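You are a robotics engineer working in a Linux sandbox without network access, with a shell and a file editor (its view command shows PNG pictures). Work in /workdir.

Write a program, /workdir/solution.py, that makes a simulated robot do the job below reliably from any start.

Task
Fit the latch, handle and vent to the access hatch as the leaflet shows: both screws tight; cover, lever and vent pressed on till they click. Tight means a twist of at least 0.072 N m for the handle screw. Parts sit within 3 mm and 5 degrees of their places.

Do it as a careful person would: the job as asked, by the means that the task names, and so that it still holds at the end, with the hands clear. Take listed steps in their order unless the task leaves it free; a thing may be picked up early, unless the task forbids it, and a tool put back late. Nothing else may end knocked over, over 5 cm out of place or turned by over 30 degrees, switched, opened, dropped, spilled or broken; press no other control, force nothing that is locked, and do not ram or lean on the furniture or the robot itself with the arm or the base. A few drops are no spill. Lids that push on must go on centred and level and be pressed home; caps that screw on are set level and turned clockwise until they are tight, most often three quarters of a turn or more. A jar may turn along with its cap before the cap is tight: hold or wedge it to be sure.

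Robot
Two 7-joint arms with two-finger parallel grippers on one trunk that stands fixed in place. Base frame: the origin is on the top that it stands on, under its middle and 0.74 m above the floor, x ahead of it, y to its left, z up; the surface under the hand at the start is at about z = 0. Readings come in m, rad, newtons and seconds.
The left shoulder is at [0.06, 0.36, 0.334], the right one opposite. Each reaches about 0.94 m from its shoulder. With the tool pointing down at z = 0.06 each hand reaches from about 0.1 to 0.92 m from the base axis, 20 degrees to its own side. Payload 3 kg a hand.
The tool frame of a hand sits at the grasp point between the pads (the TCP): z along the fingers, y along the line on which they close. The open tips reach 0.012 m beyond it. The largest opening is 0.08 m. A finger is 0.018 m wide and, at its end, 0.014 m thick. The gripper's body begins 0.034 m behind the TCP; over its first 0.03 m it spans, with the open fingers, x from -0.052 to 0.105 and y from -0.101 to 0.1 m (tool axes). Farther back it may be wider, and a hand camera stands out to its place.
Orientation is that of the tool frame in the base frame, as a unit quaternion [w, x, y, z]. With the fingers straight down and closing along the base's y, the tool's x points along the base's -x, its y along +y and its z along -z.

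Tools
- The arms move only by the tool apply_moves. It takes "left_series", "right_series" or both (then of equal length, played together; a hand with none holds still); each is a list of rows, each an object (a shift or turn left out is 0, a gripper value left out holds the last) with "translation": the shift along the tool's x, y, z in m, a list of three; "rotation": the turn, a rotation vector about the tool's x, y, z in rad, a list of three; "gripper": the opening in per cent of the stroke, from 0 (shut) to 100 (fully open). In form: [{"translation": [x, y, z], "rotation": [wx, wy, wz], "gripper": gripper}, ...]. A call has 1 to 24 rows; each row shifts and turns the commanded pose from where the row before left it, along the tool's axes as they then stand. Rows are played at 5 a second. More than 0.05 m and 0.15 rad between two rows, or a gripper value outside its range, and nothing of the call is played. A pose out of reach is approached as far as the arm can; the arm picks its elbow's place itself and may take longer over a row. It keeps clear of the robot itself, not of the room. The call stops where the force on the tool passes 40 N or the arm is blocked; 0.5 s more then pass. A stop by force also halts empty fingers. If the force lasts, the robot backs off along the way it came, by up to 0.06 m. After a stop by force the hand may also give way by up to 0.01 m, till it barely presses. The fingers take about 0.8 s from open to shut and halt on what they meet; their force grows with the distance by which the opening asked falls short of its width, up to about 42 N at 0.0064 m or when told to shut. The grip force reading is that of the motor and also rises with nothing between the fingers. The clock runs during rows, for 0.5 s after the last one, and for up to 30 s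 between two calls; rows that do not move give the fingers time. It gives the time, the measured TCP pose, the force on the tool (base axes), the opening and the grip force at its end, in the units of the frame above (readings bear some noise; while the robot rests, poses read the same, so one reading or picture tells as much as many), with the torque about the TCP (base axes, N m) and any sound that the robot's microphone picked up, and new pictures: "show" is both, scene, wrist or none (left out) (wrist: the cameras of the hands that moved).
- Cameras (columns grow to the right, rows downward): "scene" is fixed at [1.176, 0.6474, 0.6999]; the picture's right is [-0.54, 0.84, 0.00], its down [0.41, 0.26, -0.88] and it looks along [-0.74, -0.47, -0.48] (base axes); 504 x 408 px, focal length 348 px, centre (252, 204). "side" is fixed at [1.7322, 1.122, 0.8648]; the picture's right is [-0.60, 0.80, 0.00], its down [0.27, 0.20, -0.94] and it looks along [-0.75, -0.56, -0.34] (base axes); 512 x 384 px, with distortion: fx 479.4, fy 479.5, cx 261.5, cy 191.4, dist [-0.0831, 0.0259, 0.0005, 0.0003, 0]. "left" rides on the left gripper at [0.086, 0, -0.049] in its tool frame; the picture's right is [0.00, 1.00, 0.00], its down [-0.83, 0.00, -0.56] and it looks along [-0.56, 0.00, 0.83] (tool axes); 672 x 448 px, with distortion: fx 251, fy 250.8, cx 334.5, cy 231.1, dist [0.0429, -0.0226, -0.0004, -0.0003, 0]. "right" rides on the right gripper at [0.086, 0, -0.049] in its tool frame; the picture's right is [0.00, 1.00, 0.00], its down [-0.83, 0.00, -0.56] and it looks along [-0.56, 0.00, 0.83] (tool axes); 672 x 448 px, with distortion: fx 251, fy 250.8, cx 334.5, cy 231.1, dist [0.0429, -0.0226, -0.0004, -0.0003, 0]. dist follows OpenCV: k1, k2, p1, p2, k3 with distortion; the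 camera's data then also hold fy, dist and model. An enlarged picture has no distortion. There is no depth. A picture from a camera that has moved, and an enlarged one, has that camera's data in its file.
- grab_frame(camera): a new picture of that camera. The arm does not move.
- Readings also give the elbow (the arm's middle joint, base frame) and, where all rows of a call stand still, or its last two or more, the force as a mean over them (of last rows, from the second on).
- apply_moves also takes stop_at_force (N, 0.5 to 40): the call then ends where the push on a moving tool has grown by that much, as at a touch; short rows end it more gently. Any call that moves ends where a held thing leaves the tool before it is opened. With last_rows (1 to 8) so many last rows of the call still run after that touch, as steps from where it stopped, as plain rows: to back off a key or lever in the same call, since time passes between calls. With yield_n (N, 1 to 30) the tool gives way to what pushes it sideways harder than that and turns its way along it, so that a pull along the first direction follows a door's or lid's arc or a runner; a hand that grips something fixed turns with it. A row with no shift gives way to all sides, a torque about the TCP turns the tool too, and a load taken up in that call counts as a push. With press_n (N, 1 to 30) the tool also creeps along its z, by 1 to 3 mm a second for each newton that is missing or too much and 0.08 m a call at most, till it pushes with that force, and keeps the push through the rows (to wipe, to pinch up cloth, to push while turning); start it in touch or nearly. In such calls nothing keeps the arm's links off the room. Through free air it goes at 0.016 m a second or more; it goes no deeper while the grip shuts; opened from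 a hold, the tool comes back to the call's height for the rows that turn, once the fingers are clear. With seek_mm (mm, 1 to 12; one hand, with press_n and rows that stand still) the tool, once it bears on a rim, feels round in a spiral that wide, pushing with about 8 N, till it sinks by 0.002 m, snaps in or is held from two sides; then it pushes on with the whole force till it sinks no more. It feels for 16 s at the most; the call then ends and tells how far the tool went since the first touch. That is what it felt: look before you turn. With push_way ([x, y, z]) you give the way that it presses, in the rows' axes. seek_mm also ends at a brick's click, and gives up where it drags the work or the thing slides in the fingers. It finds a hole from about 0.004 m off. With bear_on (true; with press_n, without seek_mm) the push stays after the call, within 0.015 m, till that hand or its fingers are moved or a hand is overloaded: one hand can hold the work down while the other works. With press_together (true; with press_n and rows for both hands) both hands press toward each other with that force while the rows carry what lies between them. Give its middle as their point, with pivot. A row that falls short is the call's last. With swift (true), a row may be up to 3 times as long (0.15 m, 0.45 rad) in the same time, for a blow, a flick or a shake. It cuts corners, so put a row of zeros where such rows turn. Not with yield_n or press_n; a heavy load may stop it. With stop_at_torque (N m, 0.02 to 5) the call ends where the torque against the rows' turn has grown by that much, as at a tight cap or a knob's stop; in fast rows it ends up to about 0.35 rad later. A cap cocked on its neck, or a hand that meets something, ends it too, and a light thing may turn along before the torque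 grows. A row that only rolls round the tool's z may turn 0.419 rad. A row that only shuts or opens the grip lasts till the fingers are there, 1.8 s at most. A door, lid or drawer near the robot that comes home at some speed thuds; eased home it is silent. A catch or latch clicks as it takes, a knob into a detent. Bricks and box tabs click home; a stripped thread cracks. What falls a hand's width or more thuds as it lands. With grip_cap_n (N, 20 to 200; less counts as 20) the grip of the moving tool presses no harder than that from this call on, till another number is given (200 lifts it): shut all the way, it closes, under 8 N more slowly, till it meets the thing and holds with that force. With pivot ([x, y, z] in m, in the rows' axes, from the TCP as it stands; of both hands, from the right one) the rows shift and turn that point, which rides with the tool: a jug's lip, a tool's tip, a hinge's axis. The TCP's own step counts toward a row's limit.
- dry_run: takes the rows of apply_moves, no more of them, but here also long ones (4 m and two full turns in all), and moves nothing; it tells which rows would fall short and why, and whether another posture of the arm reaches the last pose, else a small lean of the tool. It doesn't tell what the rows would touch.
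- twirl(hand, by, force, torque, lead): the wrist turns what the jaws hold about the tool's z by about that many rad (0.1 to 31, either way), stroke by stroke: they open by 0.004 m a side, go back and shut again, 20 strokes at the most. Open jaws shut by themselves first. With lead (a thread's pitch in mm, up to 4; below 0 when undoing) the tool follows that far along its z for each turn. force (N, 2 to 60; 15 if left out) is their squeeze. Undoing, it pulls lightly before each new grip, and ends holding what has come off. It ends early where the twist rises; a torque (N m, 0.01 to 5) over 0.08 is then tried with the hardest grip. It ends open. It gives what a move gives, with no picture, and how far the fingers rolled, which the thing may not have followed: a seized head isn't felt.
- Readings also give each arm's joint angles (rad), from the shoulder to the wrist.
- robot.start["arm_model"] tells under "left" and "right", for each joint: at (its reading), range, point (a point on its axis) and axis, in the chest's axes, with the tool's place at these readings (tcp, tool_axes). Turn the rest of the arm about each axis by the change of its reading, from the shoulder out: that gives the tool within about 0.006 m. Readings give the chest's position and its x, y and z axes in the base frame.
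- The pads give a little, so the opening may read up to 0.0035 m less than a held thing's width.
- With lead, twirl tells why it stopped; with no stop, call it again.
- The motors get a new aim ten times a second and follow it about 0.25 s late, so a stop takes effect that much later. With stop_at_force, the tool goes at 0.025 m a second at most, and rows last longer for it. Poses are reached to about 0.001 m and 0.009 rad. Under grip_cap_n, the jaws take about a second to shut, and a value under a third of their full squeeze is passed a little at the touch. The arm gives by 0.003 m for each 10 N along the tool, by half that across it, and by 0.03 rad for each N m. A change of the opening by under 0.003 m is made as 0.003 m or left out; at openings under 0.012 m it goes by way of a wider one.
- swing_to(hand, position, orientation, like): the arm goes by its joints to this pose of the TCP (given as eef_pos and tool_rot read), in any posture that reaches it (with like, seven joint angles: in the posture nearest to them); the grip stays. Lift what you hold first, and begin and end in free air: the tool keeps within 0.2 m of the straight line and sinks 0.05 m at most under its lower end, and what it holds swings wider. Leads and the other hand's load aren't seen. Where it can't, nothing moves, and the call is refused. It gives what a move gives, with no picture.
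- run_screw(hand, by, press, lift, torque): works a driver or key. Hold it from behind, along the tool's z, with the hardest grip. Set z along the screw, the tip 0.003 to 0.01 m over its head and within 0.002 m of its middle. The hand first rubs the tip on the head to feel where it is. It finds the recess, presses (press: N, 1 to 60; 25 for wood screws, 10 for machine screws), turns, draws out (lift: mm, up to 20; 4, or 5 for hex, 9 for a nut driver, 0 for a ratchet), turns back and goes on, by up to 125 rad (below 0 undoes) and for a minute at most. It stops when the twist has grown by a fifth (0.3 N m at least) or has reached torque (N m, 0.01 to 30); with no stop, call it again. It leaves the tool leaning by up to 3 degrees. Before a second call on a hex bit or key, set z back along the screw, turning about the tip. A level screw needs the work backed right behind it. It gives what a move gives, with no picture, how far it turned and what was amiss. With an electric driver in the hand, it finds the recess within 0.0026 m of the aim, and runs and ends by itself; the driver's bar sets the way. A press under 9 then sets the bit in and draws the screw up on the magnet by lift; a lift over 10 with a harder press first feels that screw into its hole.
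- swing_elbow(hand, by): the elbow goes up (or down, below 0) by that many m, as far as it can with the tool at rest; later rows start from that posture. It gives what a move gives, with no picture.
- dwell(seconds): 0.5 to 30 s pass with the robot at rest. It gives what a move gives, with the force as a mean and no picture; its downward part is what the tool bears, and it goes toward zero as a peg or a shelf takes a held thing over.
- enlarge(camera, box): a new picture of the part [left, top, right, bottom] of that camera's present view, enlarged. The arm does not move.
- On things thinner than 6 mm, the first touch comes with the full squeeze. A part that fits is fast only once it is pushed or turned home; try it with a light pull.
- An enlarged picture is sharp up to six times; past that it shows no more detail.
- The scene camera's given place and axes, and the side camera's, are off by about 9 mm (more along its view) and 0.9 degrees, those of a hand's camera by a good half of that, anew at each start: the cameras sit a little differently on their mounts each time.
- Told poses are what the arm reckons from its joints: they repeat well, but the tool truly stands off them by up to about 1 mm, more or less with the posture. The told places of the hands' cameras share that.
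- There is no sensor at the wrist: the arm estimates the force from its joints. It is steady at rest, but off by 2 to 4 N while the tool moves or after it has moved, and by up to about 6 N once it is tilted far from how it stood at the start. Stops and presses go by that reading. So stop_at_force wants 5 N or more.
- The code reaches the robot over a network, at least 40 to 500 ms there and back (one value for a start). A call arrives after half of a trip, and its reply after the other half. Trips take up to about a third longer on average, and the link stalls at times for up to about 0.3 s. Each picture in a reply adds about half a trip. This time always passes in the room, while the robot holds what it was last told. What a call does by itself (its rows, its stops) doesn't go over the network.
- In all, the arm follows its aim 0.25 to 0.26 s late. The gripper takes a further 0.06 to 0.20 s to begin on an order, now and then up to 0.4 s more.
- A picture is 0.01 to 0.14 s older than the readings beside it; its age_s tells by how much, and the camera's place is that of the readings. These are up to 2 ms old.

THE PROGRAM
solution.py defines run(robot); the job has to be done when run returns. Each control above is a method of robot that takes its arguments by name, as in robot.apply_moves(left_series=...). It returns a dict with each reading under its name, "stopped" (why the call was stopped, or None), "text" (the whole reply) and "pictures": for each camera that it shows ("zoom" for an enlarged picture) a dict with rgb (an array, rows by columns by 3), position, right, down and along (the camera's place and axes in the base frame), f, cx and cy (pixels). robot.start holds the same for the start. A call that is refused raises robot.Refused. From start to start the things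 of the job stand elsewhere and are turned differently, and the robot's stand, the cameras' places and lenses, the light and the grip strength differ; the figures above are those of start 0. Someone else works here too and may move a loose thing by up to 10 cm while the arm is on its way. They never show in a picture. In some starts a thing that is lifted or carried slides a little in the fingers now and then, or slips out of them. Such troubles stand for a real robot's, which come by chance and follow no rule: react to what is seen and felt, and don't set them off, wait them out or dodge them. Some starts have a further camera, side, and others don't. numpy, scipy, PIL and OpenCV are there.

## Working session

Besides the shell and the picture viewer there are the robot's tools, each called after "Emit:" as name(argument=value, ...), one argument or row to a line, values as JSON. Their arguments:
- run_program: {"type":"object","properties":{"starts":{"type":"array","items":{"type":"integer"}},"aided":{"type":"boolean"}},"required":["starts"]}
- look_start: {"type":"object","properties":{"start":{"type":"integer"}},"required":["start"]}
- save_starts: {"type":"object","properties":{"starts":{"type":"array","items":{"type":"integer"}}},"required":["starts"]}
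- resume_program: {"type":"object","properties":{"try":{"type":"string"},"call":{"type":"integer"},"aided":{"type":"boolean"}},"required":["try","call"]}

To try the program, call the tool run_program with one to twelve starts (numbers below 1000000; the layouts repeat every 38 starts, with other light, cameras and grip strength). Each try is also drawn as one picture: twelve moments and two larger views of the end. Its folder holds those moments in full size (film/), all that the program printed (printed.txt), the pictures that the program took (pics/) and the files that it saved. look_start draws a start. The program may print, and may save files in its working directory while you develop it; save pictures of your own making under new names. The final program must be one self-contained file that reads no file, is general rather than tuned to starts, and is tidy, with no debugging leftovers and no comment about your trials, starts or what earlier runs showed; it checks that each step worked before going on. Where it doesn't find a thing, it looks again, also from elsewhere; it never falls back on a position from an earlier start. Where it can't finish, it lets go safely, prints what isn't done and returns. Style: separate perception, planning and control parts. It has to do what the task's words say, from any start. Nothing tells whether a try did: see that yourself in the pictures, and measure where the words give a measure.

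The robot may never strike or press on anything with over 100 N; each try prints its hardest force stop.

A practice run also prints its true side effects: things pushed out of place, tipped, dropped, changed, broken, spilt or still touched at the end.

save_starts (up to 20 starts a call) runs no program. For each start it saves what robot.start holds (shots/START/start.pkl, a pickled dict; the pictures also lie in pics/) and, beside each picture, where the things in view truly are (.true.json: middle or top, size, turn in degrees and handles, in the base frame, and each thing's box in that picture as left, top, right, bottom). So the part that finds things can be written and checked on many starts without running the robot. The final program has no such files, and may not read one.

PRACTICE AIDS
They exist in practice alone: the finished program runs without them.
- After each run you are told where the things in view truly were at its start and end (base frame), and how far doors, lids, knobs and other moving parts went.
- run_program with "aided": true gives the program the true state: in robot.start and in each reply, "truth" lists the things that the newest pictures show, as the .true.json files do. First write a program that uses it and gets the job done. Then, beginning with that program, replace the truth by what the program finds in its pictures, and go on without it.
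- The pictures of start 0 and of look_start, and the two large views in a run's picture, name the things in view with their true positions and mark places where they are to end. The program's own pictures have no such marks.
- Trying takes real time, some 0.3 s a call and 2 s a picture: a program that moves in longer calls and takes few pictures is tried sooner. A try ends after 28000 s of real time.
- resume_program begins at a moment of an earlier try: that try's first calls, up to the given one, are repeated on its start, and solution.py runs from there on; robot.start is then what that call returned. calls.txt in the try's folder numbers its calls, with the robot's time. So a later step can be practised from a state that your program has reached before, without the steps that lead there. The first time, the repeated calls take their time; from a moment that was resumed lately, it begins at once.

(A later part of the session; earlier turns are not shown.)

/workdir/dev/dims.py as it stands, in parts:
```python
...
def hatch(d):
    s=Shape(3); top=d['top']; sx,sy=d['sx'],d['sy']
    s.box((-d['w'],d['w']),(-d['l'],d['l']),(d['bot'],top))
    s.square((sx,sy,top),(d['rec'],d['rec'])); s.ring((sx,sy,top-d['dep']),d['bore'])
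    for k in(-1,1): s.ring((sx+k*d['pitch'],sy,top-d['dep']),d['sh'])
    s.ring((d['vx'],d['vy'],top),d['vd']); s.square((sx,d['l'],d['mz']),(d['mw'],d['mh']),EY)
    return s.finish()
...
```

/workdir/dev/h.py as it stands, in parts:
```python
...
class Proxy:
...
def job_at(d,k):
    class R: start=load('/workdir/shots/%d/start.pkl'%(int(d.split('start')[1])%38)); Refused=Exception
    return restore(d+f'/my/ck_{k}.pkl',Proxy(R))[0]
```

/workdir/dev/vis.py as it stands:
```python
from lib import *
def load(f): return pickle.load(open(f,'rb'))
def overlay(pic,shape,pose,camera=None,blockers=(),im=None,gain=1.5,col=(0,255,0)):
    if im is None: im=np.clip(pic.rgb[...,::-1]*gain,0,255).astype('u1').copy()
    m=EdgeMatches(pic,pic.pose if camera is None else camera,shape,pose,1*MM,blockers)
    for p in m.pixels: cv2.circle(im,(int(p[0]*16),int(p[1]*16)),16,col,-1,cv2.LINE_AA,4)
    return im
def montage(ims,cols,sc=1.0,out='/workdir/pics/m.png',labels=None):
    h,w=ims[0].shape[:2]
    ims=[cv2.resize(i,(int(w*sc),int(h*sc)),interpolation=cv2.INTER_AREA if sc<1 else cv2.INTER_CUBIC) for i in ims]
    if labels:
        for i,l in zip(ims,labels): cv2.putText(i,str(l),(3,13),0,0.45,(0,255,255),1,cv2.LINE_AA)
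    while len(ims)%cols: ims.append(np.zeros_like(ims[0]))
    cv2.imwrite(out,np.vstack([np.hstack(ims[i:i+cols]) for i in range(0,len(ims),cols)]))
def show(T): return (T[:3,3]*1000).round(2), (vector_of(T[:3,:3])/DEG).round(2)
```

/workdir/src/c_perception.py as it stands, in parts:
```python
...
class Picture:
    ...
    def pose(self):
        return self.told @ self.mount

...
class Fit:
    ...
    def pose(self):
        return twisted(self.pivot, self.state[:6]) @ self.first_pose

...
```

```bash
cd /workdir; sed -n '/STEP 9/,$p' runs/029_start93/log.txt | cut -c1-200 | head -50; echo; cut -c1-200 runs/029_start84/log.txt | head -150
```

```text
STEP 9 fit the lever real 710
  #346 t611 104 confirm lever s0.75 sh1.00 d [0.3 0.4 1.1][0.2 1.0 -0.1]
  #346 t611 TAKE lever lean 37 open 28  tcp [0.0 -6.7 9.5]
  #348 t616 105 glance lever s0.83 sh0.96 d [0.5 -0.3 -0.8][-0.0 -0.0 0.1]
  #350 t623 REPLY row 18 (left hand): touch as was asked; the commanded pose n  z 18.5 F [0.4 1.0 0.2]
  #353 t627 106 measure_load lever s0.83 sh0.79 d [0.6 -0.0 1.2][-0.2 -0.7 -0.3]
  #353 t627 gap 17.0
  #356 t634 107 measure_load lever s0.80 sh0.80 d [-0.4 -0.3 0.1][0.9 -0.6 0.4]
  #357 t634 108 refit_hatch cover s0.91 sh0.39 d [0.2 0.0 -0.0][-0.0 -0.0 0.0]
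  #359 t636 109 measure_load lever s0.81 sh0.81 d [-0.1 -0.2 -0.1][0.3 -0.5 0.5]
  #360 t636 110 refit_hatch cover s0.88 sh0.41 d [0.2 0.1 -0.0][-0.0 -0.0 0.0]
  #362 t640 LETGO lever lean 54 F [-1.8 0.2 -1.4] at [-62.7 37.9 75.0][-0.4 -0.1 90.0]
  #369 t651 111 confirm lever s0.38 sh1.00 d [1.5 3.5 -4.8][-0.2 -4.2 1.8]
  #379 t670 112 confirm lever s0.70 sh1.00 d [0.1 -0.0 0.1][-0.0 -0.4 0.1]
  #383 t676 113 confirm lever s0.48 sh1.00 d [0.1 -0.0 1.0][0.2 -0.4 0.5]
  #387 t681 114 confirm lever s0.45 sh0.98 d [-1.9 0.4 1.4][2.8 3.8 -0.6]
  #391 t692 115 locate_hatch hatch s0.87 sh0.74 d [-0.9 -0.3 -0.0][0.0 0.0 -0.1]
  #419 t740 116 confirm lever s0.64 sh1.00 d [0.6 -0.8 -0.6][-0.1 0.0 -0.2]
  #423 t745 117 confirm lever s0.37 sh0.95 d [-0.0 0.6 5.8][-0.4 9.3 0.6]
  #427 t751 118 confirm lever s0.30 sh1.00 d [-4.8 -2.5 1.9][4.6 -3.5 -0.4]
  #427 t751 TAKE lever lean 2 open 28  tcp [-0.4 0.0 21.0]
  #430 t767 119 glance lever s0.68 sh1.00 d [0.3 0.9 -0.1][-0.0 0.0 -0.0]
  #435 t775 120 measure_load lever s0.87 sh0.49 d [-0.8 -0.2 -1.1][0.3 -0.6 0.2]
  #435 t775 gap 20.0
  #438 t781 121 measure_load lever s0.87 sh0.49 d [-0.1 0.0 0.1][0.0 0.1 0.0]
  #439 t781 122 refit_hatch cover s0.77 sh0.97 d [0.1 -0.2 -0.0][0.0 -0.0 -0.2]
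  #441 t783 123 measure_load lever s0.86 sh0.48 d [-0.0 0.0 -0.1][-0.0 -0.3 -0.0]
  #442 t783 124 refit_hatch cover s0.68 sh0.88 d [-0.1 -1.1 0.0][-0.0 0.0 0.2]
  #444 t786 LETGO lever lean 7 F [0.1 0.0 -1.3] at [-55.9 44.3 75.7][-0.2 -0.0 -90.0]
  #451 t796 125 confirm lever s0.47 sh1.00 d [1.9 -4.7 -3.8][8.4 -2.9 -0.4]
  #461 t816 126 confirm lever s0.48 sh1.00 d [1.4 0.6 -1.5][-1.4 -2.7 -0.8]
  #465 t822 127 confirm lever s0.47 sh1.00 d [0.3 1.9 -0.1][6.2 -1.0 -2.0]
  #469 t828 128 confirm lever s0.46 sh1.00 d [1.1 -1.9 -0.2][2.0 0.4 -0.4]
  #473 t837 129 locate_hatch hatch s0.48 sh0.81 d [-3.6 -11.6 -0.0][-0.0 -0.0 -0.0]
  #485 t856 130 locate_hatch hatch s0.82 sh0.81 d [0.2 0.0 0.0][-0.0 0.0 -0.0]
  #516 t909 131 confirm lever s0.62 sh1.00 d [0.3 -0.2 0.5][-0.1 -0.8 -0.2]
  #521 t916 132 confirm lever s0.50 sh1.00 d [1.4 -0.1 1.1][0.4 -6.6 -0.8]
  #525 t921 133 confirm lever s0.29 sh1.00 d [0.2 1.4 0.9][-0.7 -1.0 -0.7]
  #525 t921 TAKE lever lean 0 open 28  tcp [3.8 0.0 23.5]
  #527 t934 134 glance lever s0.71 sh0.95 d [0.3 0.2 0.3][-0.0 0.0 -0.0]
  #532 t942 135 measure_load lever s0.80 sh0.66 d [-0.1 -0.0 0.4][-0.5 0.0 -0.3]
  #532 t942 gap 20.0
  #534 t944 136 measure_load lever s0.75 sh0.66 d [0.1 -0.0 -0.1][-0.0 0.0 -0.0]
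  #535 t944 137 refit_hatch cover s0.35 sh0.96 d [-3.9 -1.2 -0.0][0.0 0.0 -0.1]
Trouble while trying to fit the lever: the rose cover is not where it was.
  #539 t950 138 locate_hatch hatch s0.87 sh0.73 d [0.1 0.1 0.0][-0.0 0.0 0.0]
  #541 t954 139 measure_load lever s0.76 sh0.66 d [-0.0 0.0 0.1][0.1 0.2 -0.0]
  #542 t954 140 refit_hatch cover s0.28 sh0.96 d [1.9 -1.5 0.0][-0.0 -0.0 0.1]
Trouble while trying to fit the lever: the rose cover is not where it was.
  #546 t959 141 locate_hatch hatch s0.87 sh0.73 d [0.1 0.1 0.0][-0.0 0.0 -0.0]

STEP 0 find the hatch and the parts real 0
  #44 t63 SURVEY right mount [-0.9 -3.0 1.6][0.5 -0.4 0.7] missing []
 ck 1 call 44
STEP 1 fit the latch real 78
  #48 t82 1 confirm latch s0.94 sh1.00 d [-0.3 0.6 -0.1][0.0 -0.1 -0.0]
  #48 t82 TAKE latch lean 0 open 28  tcp [0.0 43.0 23.5]
  #50 t85 2 glance latch s0.93 sh1.00 d [-0.2 0.2 -0.0][0.0 0.0 0.0]
  #55 t94 3 measure_load latch s0.76 sh0.90 d [-3.4 -0.6 -0.2][0.8 -0.3 1.3]
  #55 t94 gap 19.4
  #58 t98 4 measure_load latch s0.87 sh0.94 d [-0.2 -1.1 0.2][-0.6 -0.1 -1.1]
  #59 t98 5 refit_hatch hatch s0.86 sh0.10 d [-0.6 0.4 -0.0][-0.0 -0.0 -0.1]
  #61 t100 6 measure_load latch s0.88 sh0.94 d [-0.0 -0.0 -0.0][-0.2 -0.0 -0.1]
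  #62 t100 7 refit_hatch hatch s0.84 sh0.07 d [-0.5 -0.2 0.0][0.0 0.0 -0.0]
  #64 t103 REPLY row 6 (right hand): touch as was asked; the commanded pose n  z 47.1 F [-2.3 3.2 -0.5]
  #66 t105 REPLY row 4 (right hand): touch as was asked; the commanded pose n  z 47.2 F [-0.3 2.3 -0.6]
  #68 t108 REPLY row 5 (right hand): touch as was asked; the commanded pose n  z 48.3 F [-0.4 0.2 -1.2]
  #70 t110 REPLY row 4 (right hand): touch as was asked; the commanded pose n  z 47.6 F [0.5 1.4 0.1]
  #72 t112 REPLY row 5 (right hand): touch as was asked; the commanded pose n  z 47.9 F [0.3 2.5 -0.5]
  #74 t115 REPLY row 6 (right hand): touch as was asked; the commanded pose n  z 47.1 F [1.6 3.8 -1.2]
  #76 t117 REPLY row 5 (right hand): touch as was asked; the commanded pose n  z 47.9 F [0.3 2.4 -0.6]
  #78 t119 8 measure_load latch s0.88 sh0.94 d [0.0 -0.0 0.1][0.0 -0.5 -0.1]
  #79 t119 9 refit_hatch hatch s0.35 sh0.07 d [2.5 2.9 -0.0][0.0 0.0 0.4]
Trouble while trying to fit the latch: the hatch is not where it was.
  #84 t127 10 locate_hatch hatch s0.42 sh0.91 d [-6.3 -14.5 -0.0][-0.0 0.0 4.5]
  #97 t143 11 locate_hatch hatch s0.94 sh0.90 d [-0.1 0.2 -0.0][-0.0 0.0 0.1]
  #100 t150 12 measure_load latch s0.87 sh0.94 d [0.1 0.0 -0.1][0.0 0.0 0.1]
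  #101 t150 13 refit_hatch hatch s0.86 sh0.08 d [-1.1 0.1 0.0][-0.0 -0.0 -0.1]
  #103 t152 14 measure_load latch s0.90 sh0.94 d [-0.2 0.0 0.1][-0.0 -0.0 0.0]
  #104 t152 15 refit_hatch hatch s0.80 sh0.06 d [-0.1 -0.9 0.0][0.0 0.0 0.0]
  #106 t155 REPLY row 5 (right hand): touch as was asked; the commanded pose n  z 46.5 F [-1.0 0.7 -3.4]
  #108 t157 REPLY row 5 (right hand): touch as was asked; the commanded pose n  z 47.2 F [0.1 1.8 -0.4]
  #110 t160 REPLY row 5 (right hand): touch as was asked; the commanded pose n  z 47.4 F [0.4 3.3 -0.2]
  #112 t162 REPLY row 4 (right hand): touch as was asked; the commanded pose n  z 47.1 F [-1.7 1.0 -1.0]
  #114 t164 REPLY row 4 (right hand): touch as was asked; the commanded pose n  z 47.3 F [-1.3 2.0 -0.8]
  #116 t165 16 measure_load latch s0.89 sh0.94 d [-0.0 -0.0 -0.0][0.0 -0.7 -0.1]
  #117 t165 17 refit_hatch hatch s0.40 sh0.07 d [-3.4 -0.9 0.0][-0.0 0.0 -0.1]
Trouble while trying to fit the latch: the hatch is not where it was.
  #123 t175 18 locate_hatch hatch s0.95 sh0.85 d [-3.7 -9.8 -0.0][-0.0 0.0 2.3]
  #126 t180 LETGO latch lean 2 F [0.6 1.8 -0.8] at [57.7 72.0 55.8][-0.1 0.1 149.8]
  #133 t190 19 confirm latch s0.88 sh1.00 d [-0.6 -1.5 -0.1][-0.1 -0.0 -0.1]
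  #133 t190 TAKE latch lean 7 open 28  tcp [0.0 44.0 16.6]
  #136 t194 20 glance latch s0.83 sh1.00 d [-0.5 -0.4 -0.1][-0.0 0.0 -0.0]
  #141 t202 21 measure_load latch s0.83 sh0.64 d [-0.7 -1.5 -0.2][0.1 -0.1 -0.5]
  #141 t202 gap 19.6
  #144 t207 22 measure_load latch s0.86 sh0.63 d [0.1 -0.2 0.0][-0.1 -0.4 0.3]
  #145 t207 23 refit_hatch hatch s0.95 sh0.22 d [0.4 0.2 0.0][-0.0 0.0 0.0]
  #147 t209 24 measure_load latch s0.86 sh0.64 d [-0.3 -0.0 0.1][0.0 -0.0 0.0]
  #148 t209 25 refit_hatch hatch s0.98 sh0.11 d [-0.1 -0.0 -0.0][0.0 0.0 -0.0]
  #150 t215 LETGO latch lean 8 F [1.1 1.7 -0.6] at [-61.9 64.2 23.0][0.1 -0.2 0.0]
  #156 t227 REPLY row 12 (right hand): touch as was asked; the commanded pose   z 37.7 F [0.1 3.2 0.3]
  #164 t238 26 refit_hatch hatch s0.90 sh0.31 d [-0.3 0.3 0.0][-0.0 -0.0 0.0]
  #164 t238 27 inspect latch s0.91 sh0.58 d [-0.2 -0.6 -0.4][-0.9 0.3 0.3]
 ck 2 call 164
STEP 2 fit the spindle real 254
  #168 t242 28 confirm spindle s0.77 sh0.78 d [-0.3 0.6 0.4][0.0 -0.1 -5.5]
  #168 t242 TAKE spindle lean 22 open 16  tcp [0.0 1.1 29.8]
  #170 t246 29 glance spindle s0.90 sh0.79 d [0.7 0.6 0.6][-0.0 -0.0 6.9]
  #175 t253 30 measure_load spindle s0.86 sh0.84 d [-0.6 -1.6 -0.3][-0.4 1.2 -1.4]
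  #175 t253 gap 7.6
  #177 t256 31 measure_load spindle s0.88 sh0.86 d [0.6 -0.1 -0.4][-0.2 0.0 0.4]
  #178 t256 32 refit_hatch hatch s0.96 sh0.49 d [0.1 -0.1 -0.0][-0.0 0.0 0.0]
  #180 t257 33 measure_load spindle s0.86 sh0.86 d [-0.2 -0.1 0.1][-0.2 -1.2 0.3]
  #181 t257 34 refit_hatch hatch s0.94 sh0.44 d [-0.0 -0.1 -0.0][-0.0 0.0 -0.0]
  #183 t262 REPLY row 8 (right hand): touch as was asked; the commanded pose n  z 106.8 F [0.1 2.5 1.9]
  #185 t264 REPLY row 3 (right hand): touch as was asked; the commanded pose n  z 107.0 F [0.2 1.6 1.8]
  #187 t265 35 measure_load spindle s0.86 sh0.86 d [0.1 -0.0 -0.1][-0.1 -0.2 0.2]
  #188 t265 36 refit_hatch hatch s0.95 sh0.45 d [-0.1 0.1 0.0][-0.0 0.0 0.0]
  #190 t268 REPLY row 8 (right hand): touch as was asked; the commanded pose n  z 106.9 F [0.0 1.0 0.8]
  #192 t270 REPLY row 3 (right hand): touch as was asked; the commanded pose n  z 106.9 F [-1.7 0.9 1.9]
  #194 t271 37 measure_load spindle s0.86 sh0.86 d [-0.1 -0.0 0.0][-0.1 -0.2 0.1]
  #195 t271 38 refit_hatch hatch s0.94 sh0.45 d [0.2 -0.2 -0.0][-0.0 0.0 0.0]
  #197 t275 REPLY row 9 (right hand): touch as was asked; the commanded pose n  z 106.9 F [1.4 1.8 3.1]
  #199 t277 REPLY row 3 (right hand): touch as was asked; the commanded pose n  z 106.9 F [-0.8 1.9 0.9]
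  #201 t278 39 measure_load spindle s0.85 sh0.86 d [0.1 -0.0 -0.0][0.0 -0.1 0.0]
  #202 t278 40 refit_hatch hatch s0.95 sh0.45 d [0.2 0.0 -0.0][-0.0 0.0 -0.0]
  #204 t282 REPLY row 8 (right hand): touch as was asked; the commanded pose n  z 107.0 F [1.0 2.0 1.5]
  #206 t284 REPLY row 3 (right hand): touch as was asked; the commanded pose n  z 106.8 F [0.4 2.3 0.0]
  #208 t285 41 measure_load spindle s0.88 sh0.86 d [0.0 0.0 -0.0][0.0 -0.1 0.0]
  #209 t285 42 refit_hatch hatch s0.95 sh0.44 d [-0.3 0.1 -0.0][-0.0 0.0 0.0]
  #211 t288 REPLY row 9 (right hand): touch as was asked; the commanded pose n  z 106.8 F [-0.4 1.5 2.6]
  #215 t293 LETGO spindle lean 22 F [-0.5 3.9 3.7] at [-62.1 39.9 55.2][-0.1 0.1 -90.1]
  #222 t302 43 refit_hatch hatch s0.95 sh0.33 d [0.1 -0.1 -0.0][-0.0 0.0 0.0]
  #222 t302 44 inspect spindle s0.87 sh0.59 d [0.8 -1.5 0.9][-0.3 0.3 -0.4]
 ck 3 call 222
STEP 3 fit the cassette real 337
  #227 t310 45 confirm cassette s0.83 sh1.00 d [0.0 1.2 -0.0][0.0 0.0 -0.5]
  #227 t310 TAKE cassette lean 8 open 32  tcp [1.6 0.4 17.1]
  #230 t320 46 glance cassette s0.91 sh1.00 d [-0.6 -0.0 -0.5][-0.0 -0.0 -0.7]
  #235 t330 47 measure_load cassette s0.96 sh0.87 d [-1.8 -1.8 -0.8][0.2 0.3 0.5]
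  #235 t330 gap 22.9
  #238 t334 48 measure_load cassette s0.94 sh0.86 d [-0.0 -0.1 -0.0][-0.1 -0.0 0.1]
  #239 t334 49 refit_hatch hatch s0.96 sh0.40 d [-0.1 0.1 -0.0][-0.0 -0.0 0.0]
  #241 t336 50 measure_load cassette s0.94 sh0.87 d [0.0 0.0 -0.0][-0.1 0.1 0.1]
  #242 t336 51 refit_hatch hatch s0.95 sh0.41 d [-0.2 0.1 -0.0][-0.0 -0.0 -0.0]
  #244 t340 LETGO cassette lean 8 F [0.2 1.4 1.2] at [-62.0 38.5 53.0][-0.2 -0.4 14.8]
  #251 t349 52 refit_hatch hatch s0.98 sh0.31 d [0.1 -0.1 -0.0][-0.0 -0.0 0.0]
  #251 t349 53 inspect cassette s0.74 sh0.74 d [0.3 0.3 -1.3][-0.6 -1.9 -0.6]
 ck 4 call 251
STEP 4 fit the rose plate real 388
  #255 t356 54 confirm plate s0.91 sh1.00 d [0.0 0.7 0.1][0.0 -0.1 0.0]
  #255 t356 TAKE rose plate lean 7 open 60  tcp [1.5 0.0 16.5]
  #257 t358 55 glance plate s0.94 sh1.00 d [0.3 0.0 0.6][0.0 -0.0 -0.1]
Trouble while trying to fit the rose plate: the fingers missed the rose plate.
  #267 t375 56 locate_hatch hatch s0.96 sh0.89 d [0.0 -0.5 0.0][-0.0 -0.0 0.0]
  #271 t382 57 confirm plate s0.04 sh1.00 d [-0.2 -0.4 -0.0][0.0 -0.0 -0.9]
  #271 t382 58 confirm plate s0.04 sh1.00 d [2.2 -5.3 0.1][7.6 -3.4 -0.8]
  #281 t400 59 confirm plate s0.91 sh1.00 d [-0.1 0.9 0.0][0.1 0.1 0.2]
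  #281 t400 TAKE rose plate lean 0 open 60  tcp [-0.0 -0.0 16.7]
  #283 t403 60 glance plate s0.93 sh1.00 d [-0.1 0.2 0.1][-0.0 0.0 -0.0]
  #288 t412 61 measure_load plate s0.91 sh0.94 d [-2.7 -1.9 -0.6][0.2 0.1 0.1]
  #288 t412 gap 51.3
  #290 t416 62 measure_load plate s0.89 sh0.94 d [-0.0 -0.0 0.1][-0.2 0.0 0.0]
  #291 t416 63 refit_hatch hatch s0.93 sh0.43 d [0.0 0.0 -0.0][-0.0 -0.0 -0.0]
  #293 t417 64 measure_load plate s0.85 sh0.94 d [0.0 0.0 0.0][-0.0 -0.0 -0.0]
  #294 t417 65 refit_hatch hatch s0.91 sh0.34 d [-0.1 0.1 -0.0][-0.0 -0.0 -0.0]
  #296 t422 LETGO rose plate lean 0 F [-2.5 3.7 7.8] at [-62.1 37.8 53.8][-0.1 0.1 0.1]
  #303 t431 66 refit_hatch hatch s0.84 sh0.32 d [0.2 0.0 -0.0][-0.0 0.0 0.1]
  #303 t431 67 inspect plate s0.83 sh0.95 d [-1.0 -1.6 0.9][-2.6 1.7 0.0]
 ck 5 call 303
STEP 5 fit the first screw real 460
  #307 t438 68 confirm screw s0.80 sh1.00 d [-0.3 0.6 -0.0][-0.0 0.2 -0.1]
  #307 t438 TAKE first screw lean 1 open 17  tcp [8.3 -0.0 2.8]
  #309 t449 69 glance screw s0.81 sh1.00 d [0.3 0.0 -0.1][-0.0 0.0 0.2]
  #314 t459 70 measure_load screw s0.85 sh0.63 d [2.9 -0.8 -0.0][-1.1 -0.2 -0.7]
  #314 t459 71 measure_load screw s0.89 sh0.62 d [3.5 -0.1 4.1][0.1 48.0 -0.9]
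  #314 t459 gap 7.7
  #316 t463 72 measure_load screw s0.89 sh0.63 d [3.0 0.6 -0.0][-0.3 -0.0 0.2]
  #316 t463 73 measure_load screw s0.89 sh0.62 d [3.5 -0.1 4.1][0.3 48.0 -0.5]
  #318 t466 LETGO first screw lean 1 F [0.2 1.5 2.0] at [72.8 47.6 60.5][103.3 -27.4 115.6]
  #325 t474 74 confirm screw s0.77 sh1.00 d [-0.8 -3.4 -0.1][-0.1 -0.1 -0.5]
  #325 t474 TAKE first screw lean 46 open 17  tcp [8.7 0.0 5.6]
  #328 t481 75 glance screw s0.83 sh1.00 d [0.3 -0.0 -0.7][-0.0 -0.0 0.1]
  #333 t488 76 measure_load screw s0.79 sh0.67 d [3.2 -1.0 0.0][1.5 -0.2 -0.5]
  #333 t488 77 measure_load screw s0.87 sh0.66 d [5.5 -0.3 0.6][-1.3 47.8 0.6]
  #333 t488 gap 7.7
REFUSED swing_to {'hand': '', 'position': [0.455, -0.396, 0.214], 'orientation': [-0.068, 0.923, 0.206, 0.318], 'like': [1.128, -0.529, -1.216, 2.564, 2.542, -0.23, -0.078]} from [0.019, -0.284, -0.26
  #337 t497 78 measure_load screw s0.88 sh0.65 d [3.0 0.7 0.1][-0.4 0.2 0.7]
  #337 t497 79 measure_load screw s0.88 sh0.65 d [5.4 -0.0 0.6][0.1 47.9 0.4]
  #338 t497 80 refit_hatch plate s0.80 sh0.81 d [-1.7 -2.6 0.0][-0.0 0.0 0.0]
  #340 t500 81 measure_load screw s0.86 sh0.65 d [2.9 0.6 0.1][0.5 -0.5 0.4]
  #340 t500 82 measure_load screw s0.86 sh0.65 d [5.4 -0.0 0.6][-0.1 48.0 0.7]
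  #341 t500 83 refit_hatch plate s0.62 sh0.83 d [0.3 0.3 0.0][-0.0 -0.0 0.3]
  #343 t502 REPLY row 2 (right hand): touch as was asked; the commanded pose n  z 93.8 F [-0.8 3.4 -0.9]
  #345 t504 REPLY row 3 (right hand): touch as was asked; the commanded pose n  z 93.8 F [-2.0 2.7 -2.0]
  #347 t505 84 measure_load screw s0.86 sh0.64 d [2.8 0.6 0.2][0.6 -3.7 0.6]
  #347 t505 85 measure_load screw s0.89 sh0.62 d [5.2 -0.1 1.0][0.4 46.1 1.0]
  #348 t505 86 refit_hatch plate s0.61 sh0.81 d [-0.1 0.1 0.0][-0.0 -0.0 0.1]
  #350 t508 REPLY row 2 (right hand): touch as was asked; the commanded pose n  z 92.6 F [-1.6 3.4 0.8]
  #352 t509 REPLY row 3 (right hand): touch as was asked; the commanded pose n  z 92.4 F [-1.7 4.2 -0.7]
  #354 t510 87 measure_load screw s0.88 sh0.61 d [2.8 0.4 0.0][1.9 -2.6 0.8]
```

```bash
cd /workdir; cat src/c_perception.py
```

```text
# ======================================================================================
# Perception: pictures and model matching
# ======================================================================================

class Picture:
    """A picture without distortion. Its true place is the told one times the mount's error."""

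    def __init__(self, data, mount=None):
        self.rgb = np.ascontiguousarray(data["rgb"])
        self.focal, self.centre = data["f"], np.array([data["cx"], data["cy"]])
        if "dist" in data:
            matrix = np.array([[data["f"], 0, data["cx"]], [0, data["fy"], data["cy"]], [0, 0, 1]])
            plain = np.array([[data["f"], 0, data["cx"]], [0, data["f"], data["cy"]], [0, 0, 1]])
            self.rgb = cv2.undistort(self.rgb, matrix, np.array(data["dist"], float), None, plain)
        self.centre = self.centre - 0.5
        axes = Rotation.from_matrix(np.column_stack([data["right"], data["down"], data["along"]])).as_matrix()
        self.told = frame(data["position"], axes)
        self.mount = np.eye(4) if mount is None else mount
        self.size = np.array(self.rgb.shape[1::-1])
        self.in_the_way = []
        self.tones = cv2.GaussianBlur(tones_of(self.rgb), (0, 0), 0.7)

    @property
    def pose(self):
        return self.told @ self.mount

    def edges(self):
        return edge_pixels(self)

    def project(self, points, pose=None):
        local = apply(inverse(self.pose if pose is None else pose), points)
        depth = np.maximum(local[..., 2], 1e-3)
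        return self.centre + self.focal * local[..., :2] / depth[..., None], depth

    def shows(self, pixels, margin=3):
        return np.all((pixels > margin) & (pixels < self.size - 1 - margin), -1)

    def ray(self, pixels):
        pixels = np.asarray(pixels, float)
        local = np.concatenate([(pixels - self.centre) / self.focal, np.ones(pixels.shape[:-1] + (1,))], -1)
        return unit(local) @ self.pose[:3, :3].T


def tones_of(rgb):
    """Brightness and two hues on a logarithmic scale, so that steps do not depend on the light."""
    log = np.log(rgb.astype(np.float32) + 12)
    mixing = np.array([[0.3, 0.5, 0.2], [1, 0, -1], [-0.5, 1, -0.5]], np.float32)
    return log @ mixing.T


def sample(image, pixels):
    """The image's values at an array of pixels (..., 2)."""
    shape = pixels.shape[:-1]
    points = pixels.reshape(-1, 2).astype(np.float32)
    width = 1024
    padded = np.zeros((-(-max(len(points), 1) // width) * width, 2), np.float32)
    padded[:len(points)] = points
    values = cv2.remap(image, padded.reshape(-1, width, 2), None, cv2.INTER_LINEAR, borderMode=cv2.BORDER_REPLICATE)
    return values.reshape((-1,) + image.shape[2:])[:len(points)].reshape(shape + image.shape[2:])


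def hidden(points, eye, solids, grow=0.0):
    """Which points are hidden from the eye. Unless it is grown, a solid does not hide what lies in it."""
    blocked = np.zeros(len(points), bool)
    if not len(points):
        return blocked
    middle = points.mean(0)
    spread = np.linalg.norm(points - middle, axis=1).max()
    sight = eye - middle
    for is_round, pose, half in solids:
        offset = pose[:3, 3] - middle
        nearest = np.clip(offset @ sight / (sight @ sight), 0, 1) * sight
        if np.linalg.norm(offset - nearest) > spread + np.linalg.norm(half) + grow:
            continue
        start = (points - pose[:3, 3]) @ pose[:3, :3]
        way = (eye - points) @ pose[:3, :3]
        way[np.abs(way) < 1e-9] = 1e-9
        size = half + grow
        ends = np.sort([(-size - start) / way, (size - start) / way], 0)
        enter, leave = ends[0].max(1), ends[1].min(1)
        if is_round:
            a, b = np.sum(way[:, :2] ** 2, 1), np.sum(start[:, :2] * way[:, :2], 1)
            root = np.sqrt(np.maximum(b * b - a * (np.sum(start[:, :2] ** 2, 1) - size[0] ** 2), 0))
            enter, leave = np.maximum(enter, (-b - root) / a), np.minimum(leave, (-b + root) / a)
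        crossing = (enter < leave) & (leave > 0) & (enter < 1)
        blocked |= crossing if grow else crossing & ~is_inside(is_round, half + 0.3 * MM, start)
    return blocked


def visible_edges(shape, eye):
    """The edge points seen from an eye in the shape's frame: points, tangents, darker sides, weights."""
    points, tangents, first, second, darker, radius, weights = shape.columns()
    sight = unit(eye - points)
    facing_first, facing_second = np.sum(sight * first, 1), np.sum(sight * second, 1)
    outline = facing_first * facing_second < 0
    across = unit(np.cross(tangents, sight))
    across *= np.sign(np.sum(across * (first + second), 1))[:, None]
    points = points + radius[:, None] * np.where(outline[:, None], across, unit(first + second))
    crease = np.select([radius < 1.1 * MM, radius < 2.2 * MM], [1.0, 0.3], 0.0)
    weights = weights * np.where(outline, 1.0, crease * (facing_first > 0.12) * (facing_second > 0))
    weights = weights * np.linalg.norm(np.cross(tangents, sight), axis=1)
    keep = weights > 0.05
    keep[keep] = ~hidden(points[keep], eye, shape.solids)
    return points[keep], tangents[keep], darker[keep], weights[keep]


class EdgeMatches:
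    """For each edge point of a shape that a picture shows, the picture's edges near it."""

    FAINT = 0.022

    def __init__(self, picture, camera, shape, pose, reach, blockers):
        eye = camera[:3, 3]
        points, tangents, darker, weights = visible_edges(shape, apply(inverse(pose), eye))
        points, tangents, darker = apply(pose, points), tangents @ pose[:3, :3].T, darker @ pose[:3, :3].T
        pixels, depth = picture.project(points, camera)
        keep = picture.shows(pixels)
        keep[keep] = ~hidden(points[keep], eye, blockers, -0.5 * MM)
        keep[keep] = ~hidden(points[keep], eye, picture.in_the_way, 0.8 * MM)
        self.share = weights[keep].sum() / max(weights.sum(), 1e-9)
        self.points, self.weights, self.pixels = points[keep], weights[keep], pixels[keep]
        self.scale = picture.focal / (np.median(depth[keep]) if keep.any() else 1.0)
        along = unit(picture.project(self.points + tangents[keep] * 1e-4, camera)[0] - self.pixels)
        self.normals = along[:, ::-1] * (-1, 1)
        toward_dark = picture.project(self.points + darker[keep] * 1e-4, camera)[0] - self.pixels
        polarity = np.sign(np.sum(toward_dark * self.normals, 1)) * np.any(darker[keep] != 0, 1)
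        axial = -np.sum(self.normals * (self.pixels - picture.centre), 1) / picture.focal
        self.slopes = np.column_stack([self.normals, axial]) @ camera[:3, :3].T * (picture.focal / depth[keep])[:, None]
        self.find_edges(picture, along, polarity, max(reach * self.scale, 3.0),
                        np.clip(shape.spacing * self.scale / 4, 0.7, 3.0))

    def find_edges(self, picture, along, polarity, reach, width):
        steps = np.arange(-math.ceil(reach) - 2, math.ceil(reach) + 3, dtype=float)
        lines = self.pixels[:, None] + steps[:, None] * self.normals[:, None]
        profile = sum(sample(picture.tones, lines + side * width * along[:, None]) for side in (-1, 0, 1)) / 3
        slope = (profile[:, 2:] - profile[:, :-2]) / 2
        strength = np.linalg.norm(slope, axis=2)
        strength[slope[:, :, 0] * polarity[:, None] > 0] = 0
        before, peak, after = strength[:, :-2], strength[:, 1:-1], strength[:, 2:]
        is_peak = (peak > before) & (peak >= after) & picture.shows(lines[:, 2:-2], 1)
        self.offsets = steps[2:-2] + np.where(is_peak, (before - after) / np.minimum(
            2 * (before + after - 2 * peak), -1e-9), 0)
        self.strength = np.where(is_peak, peak, 0)
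        self.belief = self.strength ** 2 / (self.strength ** 2 + self.FAINT ** 2)

    def pull(self, expected, blur):
        """Where each point's edge most likely lies, and how sure that is."""
        near = self.belief * np.exp(-0.5 * ((self.offsets - expected[:, None]) / blur) ** 2)
        votes = near * np.sqrt(self.strength) + 1e-12
        best = near.max(1)
        return np.sum(votes * self.offsets, 1) / votes.sum(1), best / (best + 0.15)

    def support(self, blur):
        """The weighted count of the points that have an edge at their place, and of all points."""
        best = np.max(self.belief * np.exp(-0.5 * (self.offsets / blur) ** 2), 1)
        return float(best @ self.weights), float(self.weights.sum())


def twist_slopes(matches, pivot):
    """How the matches' pixels move with a shift and a turn about the pivot, in the pivot's axes."""
    axes = pivot[:3, :3]
    return np.hstack([matches.slopes @ axes, np.cross(matches.points - pivot[:3, 3], matches.slopes) @ axes])


def twisted(pivot, twist):
    """The motion that a twist about the pivot stands for."""
    return pivot @ frame(twist[:3], rotation_of(twist[3:])) @ inverse(pivot)


def spread(x, y, z, roll, pitch, yaw):
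    """How far a pose may be off: three shifts in millimetres and three turns in degrees."""
    return np.maximum([x * MM, y * MM, z * MM, roll * DEG, pitch * DEG, yaw * DEG], 1e-6)


class Fit:
    """Refines a shape's pose on pictures, and with mount_spread also the error of the camera's mount.

    The pose moves about the pivot, as far as its spread allows. Each place from which the
    pictures were taken may be off by what the arm's readings are.
    """

    ARM_ERROR = spread(0.4, 0.4, 0.4, 0.05, 0.05, 0.05)
    FINEST = 0.15 * MM
    # The edge points of one picture err together, so they count as no more than so many.
    INDEPENDENT = 16

    def __init__(self, pictures, shape, pose, pose_spread, reach, blockers=(), pivot=None, mount_spread=None, start=0):
        self.pictures, self.shape, self.blockers, self.first_pose = pictures, shape, blockers, pose
        self.pivot = frame(apply(pose, shape.corners().mean(0))) if pivot is None else pivot
        places = [tuple(np.round(p.told[:3, 3] / (3 * MM))) for p in pictures]
        self.stations = [sorted(set(places)).index(place) for place in places]
        count = len(set(places))
        spreads = [pose_spread, np.full(6, 1e-6) if mount_spread is None else mount_spread]
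        self.stiffness = np.concatenate(spreads + [self.ARM_ERROR if count > 1 else np.full(6, 1e-6)] * count) ** -2.0
        self.state = np.zeros(len(self.stiffness))
        self.state[:6] = start
        self.information = np.diag(self.stiffness)
        while reach > 0.5 * MM:
            self.improve(reach, reach / 2.5)
            reach /= 2.5
        self.improve(0.5 * MM, 0.4 * MM)
        final = self.matches(1 * MM)
        counts = np.array([m.support(max(1.0, 0.35 * MM * m.scale)) for m in final])
        found, self.count = counts.sum(0)
        self.score, self.evidence = found / max(self.count, 8), found - 0.5 * self.count
        self.share = max(m.share for m in final)
        self.merit = self.score * min(1.0, 0.4 + self.share)

    @property
    def pose(self):
        return twisted(self.pivot, self.state[:6]) @ self.first_pose

    @property
    def mount_change(self):
        return twisted(np.eye(4), self.state[6:12])

    def camera(self, index):
        own = self.state[12 + 6 * self.stations[index]:][:6]
        return self.pictures[index].pose @ self.mount_change @ twisted(np.eye(4), own)

    def matches(self, reach):
        return [EdgeMatches(p, self.camera(i), self.shape, self.pose, reach, self.blockers)
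                for i, p in enumerate(self.pictures)]

    def improve(self, reach, next_reach):
        matches = self.matches(reach)
        slopes = []
        for i, m in enumerate(matches):
            rows = np.zeros((len(m.points), len(self.state)))
            rows[:, :6] = twist_slopes(m, moved(self.pivot, self.pivot[:3, :3] @ self.state[:3]))
            rows[:, 6:12] = rows[:, 12 + 6 * self.stations[i]:][:, :6] = -twist_slopes(m, self.camera(i))
            slopes.append(rows)
        step = np.zeros(len(self.state))
        for blur in np.geomspace(reach / 2, max(next_reach / 2.5, self.FINEST), 5):
            self.information, pull = np.diag(self.stiffness), -self.stiffness * self.state
            for m, rows in zip(matches, slopes):
                width = max(blur * m.scale, 1.0)
                target, sure = m.pull(rows @ step, width)
                weights = sure * m.weights * min(1.0, self.INDEPENDENT / max(m.weights.sum(), 1)) / (0.6 * width) ** 2
                self.information += rows.T @ (rows * weights[:, None])
                pull += rows.T @ (weights * target)
            step = np.linalg.solve(self.information, pull)
        self.state += step
```

```bash
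cd /workdir; grep -n "^def \|^[A-Z_]* =" src/c_search.py; sed -n '/^def calibrate/,/^def search_part/p' src/c_search.py | head -60; cat src/b_models.py; cd dev; python3 -c "
from h import *
for k in (5,7,8,9):
    w=job_at('/workdir/runs/029_start90',k).world; R=w.hatch.pose[:3,:3]; print(k,np.abs(R@R.T-np.eye(3)).max())
"; grep -h SURVEY ../runs/02[4-9]*/log.txt
```

```text
7:def edge_pixels(picture):
21:def unexplained_edges(picture, known):
36:def outline_of(solid):
183:def yellow_places(picture):
195:def find_bench(picture, near):
202:def refine_bench(pictures, bench, known):
209:MOUNT_SPREAD = spread(4, 4, 9, 0.5, 0.5, 0.5)
212:def find_hatch(pictures, bench, patch, known):
221:def calibrate(far, near, mount, hatch, blockers):
239:def best_fit(pictures, shape, poses, pose_spread, reach, blockers, restarts=0, pivot=None, worth="merit"):
257:def fit_held_screw(picture, poses, closing, blockers):
273:def attitudes(kind, thorough):
287:def search_part(kind, pictures, bench, patch, known, levels, thorough):
315:LYING_SPREAD = spread(2, 2, 0.2, 0.3, 0.3, 4)
316:PROPPED_SPREAD = spread(5, 5, 5, 14, 14, 7)
317:STANDING_SPREAD = spread(2, 2, 0.5, 2, 2, 8)
318:GLANCE_SPREAD = spread(1, 1, 0.7, 0, 0, 3)
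319:SEATED_SPREAD = spread(1.5, 1.5, 3, 2, 2, 2)
320:COCKED_SPREAD = spread(2.5, 2.5, 4, 7, 7, 3)
321:NUDGED_SPREAD = spread(2, 2, 1, 5, 3, 8)
322:SLID_SPREAD = spread(5, 0.5, 5, 3, 12, 3)
323:HELD_SPREAD = collections.defaultdict(lambda: spread(1, 0.3, 0.7, 0.5, 1, 1), {
327:def resting_like(world, kind, pose):
def calibrate(far, near, mount, hatch, blockers):
    """Sets the mount that the pictures share so that all of them agree on the hatch. Gives the last fit."""
    best, random = (None, None), np.random.default_rng(1)
    for attempt in range(8):
        mount[:] = mount if attempt == 0 else twisted(np.eye(4), random.normal(0, MOUNT_SPREAD * (attempt > 1)))
        pose = hatch
        for pictures, reach in ((far, 25), (far, 10), (far + near, 6), (far + near, 2)):
            fit = Fit(pictures, HATCH.shape, pose, spread(5, 5, 0, 0, 0, 2), reach * MM, blockers,
                      mount_spread=MOUNT_SPREAD)
            mount[:], pose = mount @ fit.mount_change, fit.pose
        if best[0] is None or fit.score > best[0].score:
            best = fit, mount.copy()
        if fit.score > 0.82:
            break
    mount[:] = best[1]
    return best[0]


def best_fit(pictures, shape, poses, pose_spread, reach, blockers, restarts=0, pivot=None, worth="merit"):
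    """The best fit from any of the poses, tried again so many times from near the first or the best one."""
    def fit_from(pose, reach, start=0):
        points = apply(pose, shape.corners())
        showing = [picture for picture in pictures if picture.shows(picture.project(points)[0]).mean() > 0.25]
        return Fit(showing or pictures, shape, pose, pose_spread, reach, blockers, pivot, start=start)

    worth, random = operator.attrgetter(worth), np.random.default_rng(1)
    best = max((fit_from(pose, reach) for pose in poses), key=worth)
    for attempt in range(restarts):
        aside = random.normal(0, 0.6 * pose_spread) * (attempt > 1)
        if attempt % 2:
            best = max(best, fit_from(poses[0], reach / 2, aside), key=worth)
        else:
            best = max(best, fit_from(best.first_pose, reach / (1 + attempt % 4), best.state[:6] + aside), key=worth)
    return best


def fit_held_screw(picture, poses, closing, blockers):
    """Finds the head of a pinched screw first, and then how far the shank has swung about it."""
    def pivot_of(pose):
        top = apply(pose, SCREW_TOP)
        return frame(top, axes_from(top - place_of(picture.pose), closing))

    def best_of(twists, poses, reach):
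        starts = [twisted(pivot_of(pose), twist) @ pose for pose in poses for twist in twists]
        return best_fit([picture], SCREW.shape, starts, spread(1, 0.7, 0.2, 4, 8, 4), reach, blockers, 0,
                        pivot_of(poses[0]), "evidence")

    fit = best_of([(x * MM, y * MM, 0, 0, 0, 0) for x in np.arange(-3, 3.1, 0.75) for y in (-0.6, 0, 0.6)], poses, 1.2 * MM)
    swung = best_of([(0, 0, 0, 0, pitch * DEG, 0) for pitch in range(-48, 49, 6)], [fit.pose], 1.2 * MM)
    return swung if swung.evidence > fit.evidence + 1 else fit


def attitudes(kind, thorough):
    """The ways a part may lie: its upward side, how high it is propped up, and whether it rests flat."""
    if kind is LEVER:
        rolled = [rotations(EX, roll * DEG) @ rotations(EY, pitch * DEG) @ EZ
                  for pitch in (0, -13, 13) for roll in (0, 65, 90, 115, 180, -65, -90, -115)]
        return ([(up, 0, False) for up in rolled] + [(up, 12 * MM, False) for up in rolled[:8]]
                + [(up, sunk * MM, False) for up in rolled[::8] for sunk in (-14, -28)])
    found = [(up, 0, True) for up in kind.ups[:None if thorough else 1]]


# ======================================================================================
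# Models of the things (all sizes in this part are given in millimetres)
# ======================================================================================

class Shape:
    """A thing's solids, for clearance and hiding, and points along its edges, for matching pictures.

    An edge point has a tangent, the normals of the two faces that meet there, the direction in which
    the picture is known to be darker (or zeros), the radius to which the edge is rounded, and a weight.
    """

    def __init__(self, spacing=2.0):
        self.spacing = spacing * MM
        self.solids = []
        self.edges = np.zeros((0, 17))
        self.owners = []

    def add_edges(self, points, tangents, first, second, radius=0.0, darker=(0, 0, 0), weight=1.0):
        columns = [np.broadcast_to(c, points.shape) for c in (points, tangents, first, second, darker)]
        self.edges = np.vstack([self.edges, np.column_stack(columns + [np.tile((radius, weight), (len(points), 1))])])
        self.owners += [len(self.solids) - 1] * len(points)

    def add_line(self, a, b, first, second, radius=0.0, darker=(0, 0, 0), weight=1.0):
        count = max(2, round(np.linalg.norm(b - a) / self.spacing))
        points = a + np.outer((np.arange(count) + 0.5) / count, b - a)
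        self.add_edges(points, unit(b - a), first, second, radius, darker, weight)

    def circle(self, pose, radius):
        count = max(12, round(2 * math.pi * radius / self.spacing))
        outward = rotations(EZ, np.arange(count) * 2 * math.pi / count)[:, :, 0] @ pose[:3, :3].T
        return pose[:3, 3] + radius * outward, np.cross(pose[:3, 2], outward), outward

    def box(self, xs, ys, zs, radius=0.0, drawn=True, rotation=None):
        low, high = np.array([xs, ys, zs]).T * MM
        pose, half = frame((low + high) / 2, rotation), (high - low) / 2
        self.solids.append((False, pose, half))
        core = half - radius * MM
        for i, j, k in ((0, 1, 2), (1, 2, 0), (2, 0, 1)) if drawn else ():
            for first, second in itertools.product((pose[:3, j], -pose[:3, j]), (pose[:3, k], -pose[:3, k])):
                middle, along = pose[:3, 3] + first * core[j] + second * core[k], pose[:3, i] * core[i]
                self.add_line(middle - along, middle + along, first, second, radius * MM)
        return self

    def cylinder(self, diameter, zs, centre=(0, 0), radius=0.0, rims=(-1, 1), drawn=True):
        size, half = diameter * MM / 2, (zs[1] - zs[0]) * MM / 2
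        pose = shift(centre[0] * MM, centre[1] * MM, (zs[0] + zs[1]) * MM / 2)
        self.solids.append((True, pose, np.array([size, size, half])))
        if drawn:
            along = EZ * (half - radius * MM)
            for end in rims:
                points, tangents, outward = self.circle(moved(pose, end * along), size - radius * MM)
                self.add_edges(points, tangents, outward, end * EZ, radius * MM)
            for first, second in itertools.product((EX, -EX), (EY, -EY)):
                self.add_line(pose[:3, 3] - along, pose[:3, 3] + along, first, second, size)
        return self

    def ring(self, centre, diameter, up=1, dark=1):
        """A circle on a level face; dark is 1 where it is darker inside, -1 where outside."""
        points, tangents, outward = self.circle(frame(np.array(centre) * MM), diameter * MM / 2)
        self.add_edges(points, tangents, up * EZ, up * EZ, darker=-dark * outward)
        return self

    def square(self, centre, size, normal=EZ, dark=1, weight=1.0):
        axes = axes_from(normal, EY if abs(normal[2]) else EZ)
        centre, (u, v) = np.array(centre) * MM, (axes[:, :2] * np.array(size) * MM / 2).T
        for out, along in ((u, v), (-u, v), (v, u), (-v, u)):
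            self.add_line(centre + out - along, centre + out + along, normal, normal, 0.0, -dark * unit(out), weight)
        return self

    def finish(self):
        """Drops the edges that lie inside or against another solid."""
        points, _, first, second, _, radius, _ = self.columns()
        surface = points + unit(first + second) * (radius[:, None] + 0.2 * MM)
        buried = np.zeros(len(points), bool)
        for index, (is_round, pose, half) in enumerate(self.solids):
            buried |= is_inside(is_round, half, apply(inverse(pose), surface)) & (np.array(self.owners) != index)
        self.edges = self.edges[~buried | np.all(first == second, 1)]
        return self

    def columns(self):
        e = self.edges
        return e[:, 0:3], e[:, 3:6], e[:, 6:9], e[:, 9:12], e[:, 12:15], e[:, 15], e[:, 16]

    def placed(self, pose):
        return [(is_round, pose @ own, half) for is_round, own, half in self.solids]

    def corners(self):
        """Points that span the thing's convex hull."""
        signs = np.array(list(itertools.product((-1, 1), repeat=3)))
        rim = rotations(EZ, np.arange(16) * math.pi / 8)[:, :, 0]
        return np.vstack([apply(pose, (np.vstack([rim + EZ, rim - EZ]) if is_round else signs) * half)
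                          for is_round, pose, half in self.solids])


def is_inside(is_round, half, points):
    inside = np.all(np.abs(points) <= half, -1)
    return inside & (np.hypot(points[..., 0], points[..., 1]) <= half[0]) if is_round else inside
5 2.171617330404274e-10
7 9.079382780052825e-07
8 1.629168977779205e-05
9 0.000876667191267444
  #44 t72 SURVEY left mount [-3.2 0.3 -5.3][0.0 0.2 0.1] missing []
  #46 t82 SURVEY left mount [1.0 3.1 3.6][0.1 0.4 0.1] missing []
  #45 t84 SURVEY left mount [-2.8 1.6 12.9][0.1 -0.2 -0.3] missing []
  #47 t71 SURVEY left mount [3.7 -4.1 -5.6][-0.0 0.1 -0.4] missing []
  #44 t63 SURVEY right mount [-0.9 -3.0 1.6][0.5 -0.4 0.7] missing []
  #41 t60 SURVEY left mount [-1.4 -2.6 -7.1][-0.1 0.3 -0.1] missing []
  #43 t61 SURVEY left mount [-3.9 6.0 7.1][-0.7 -0.1 0.2] missing []
```

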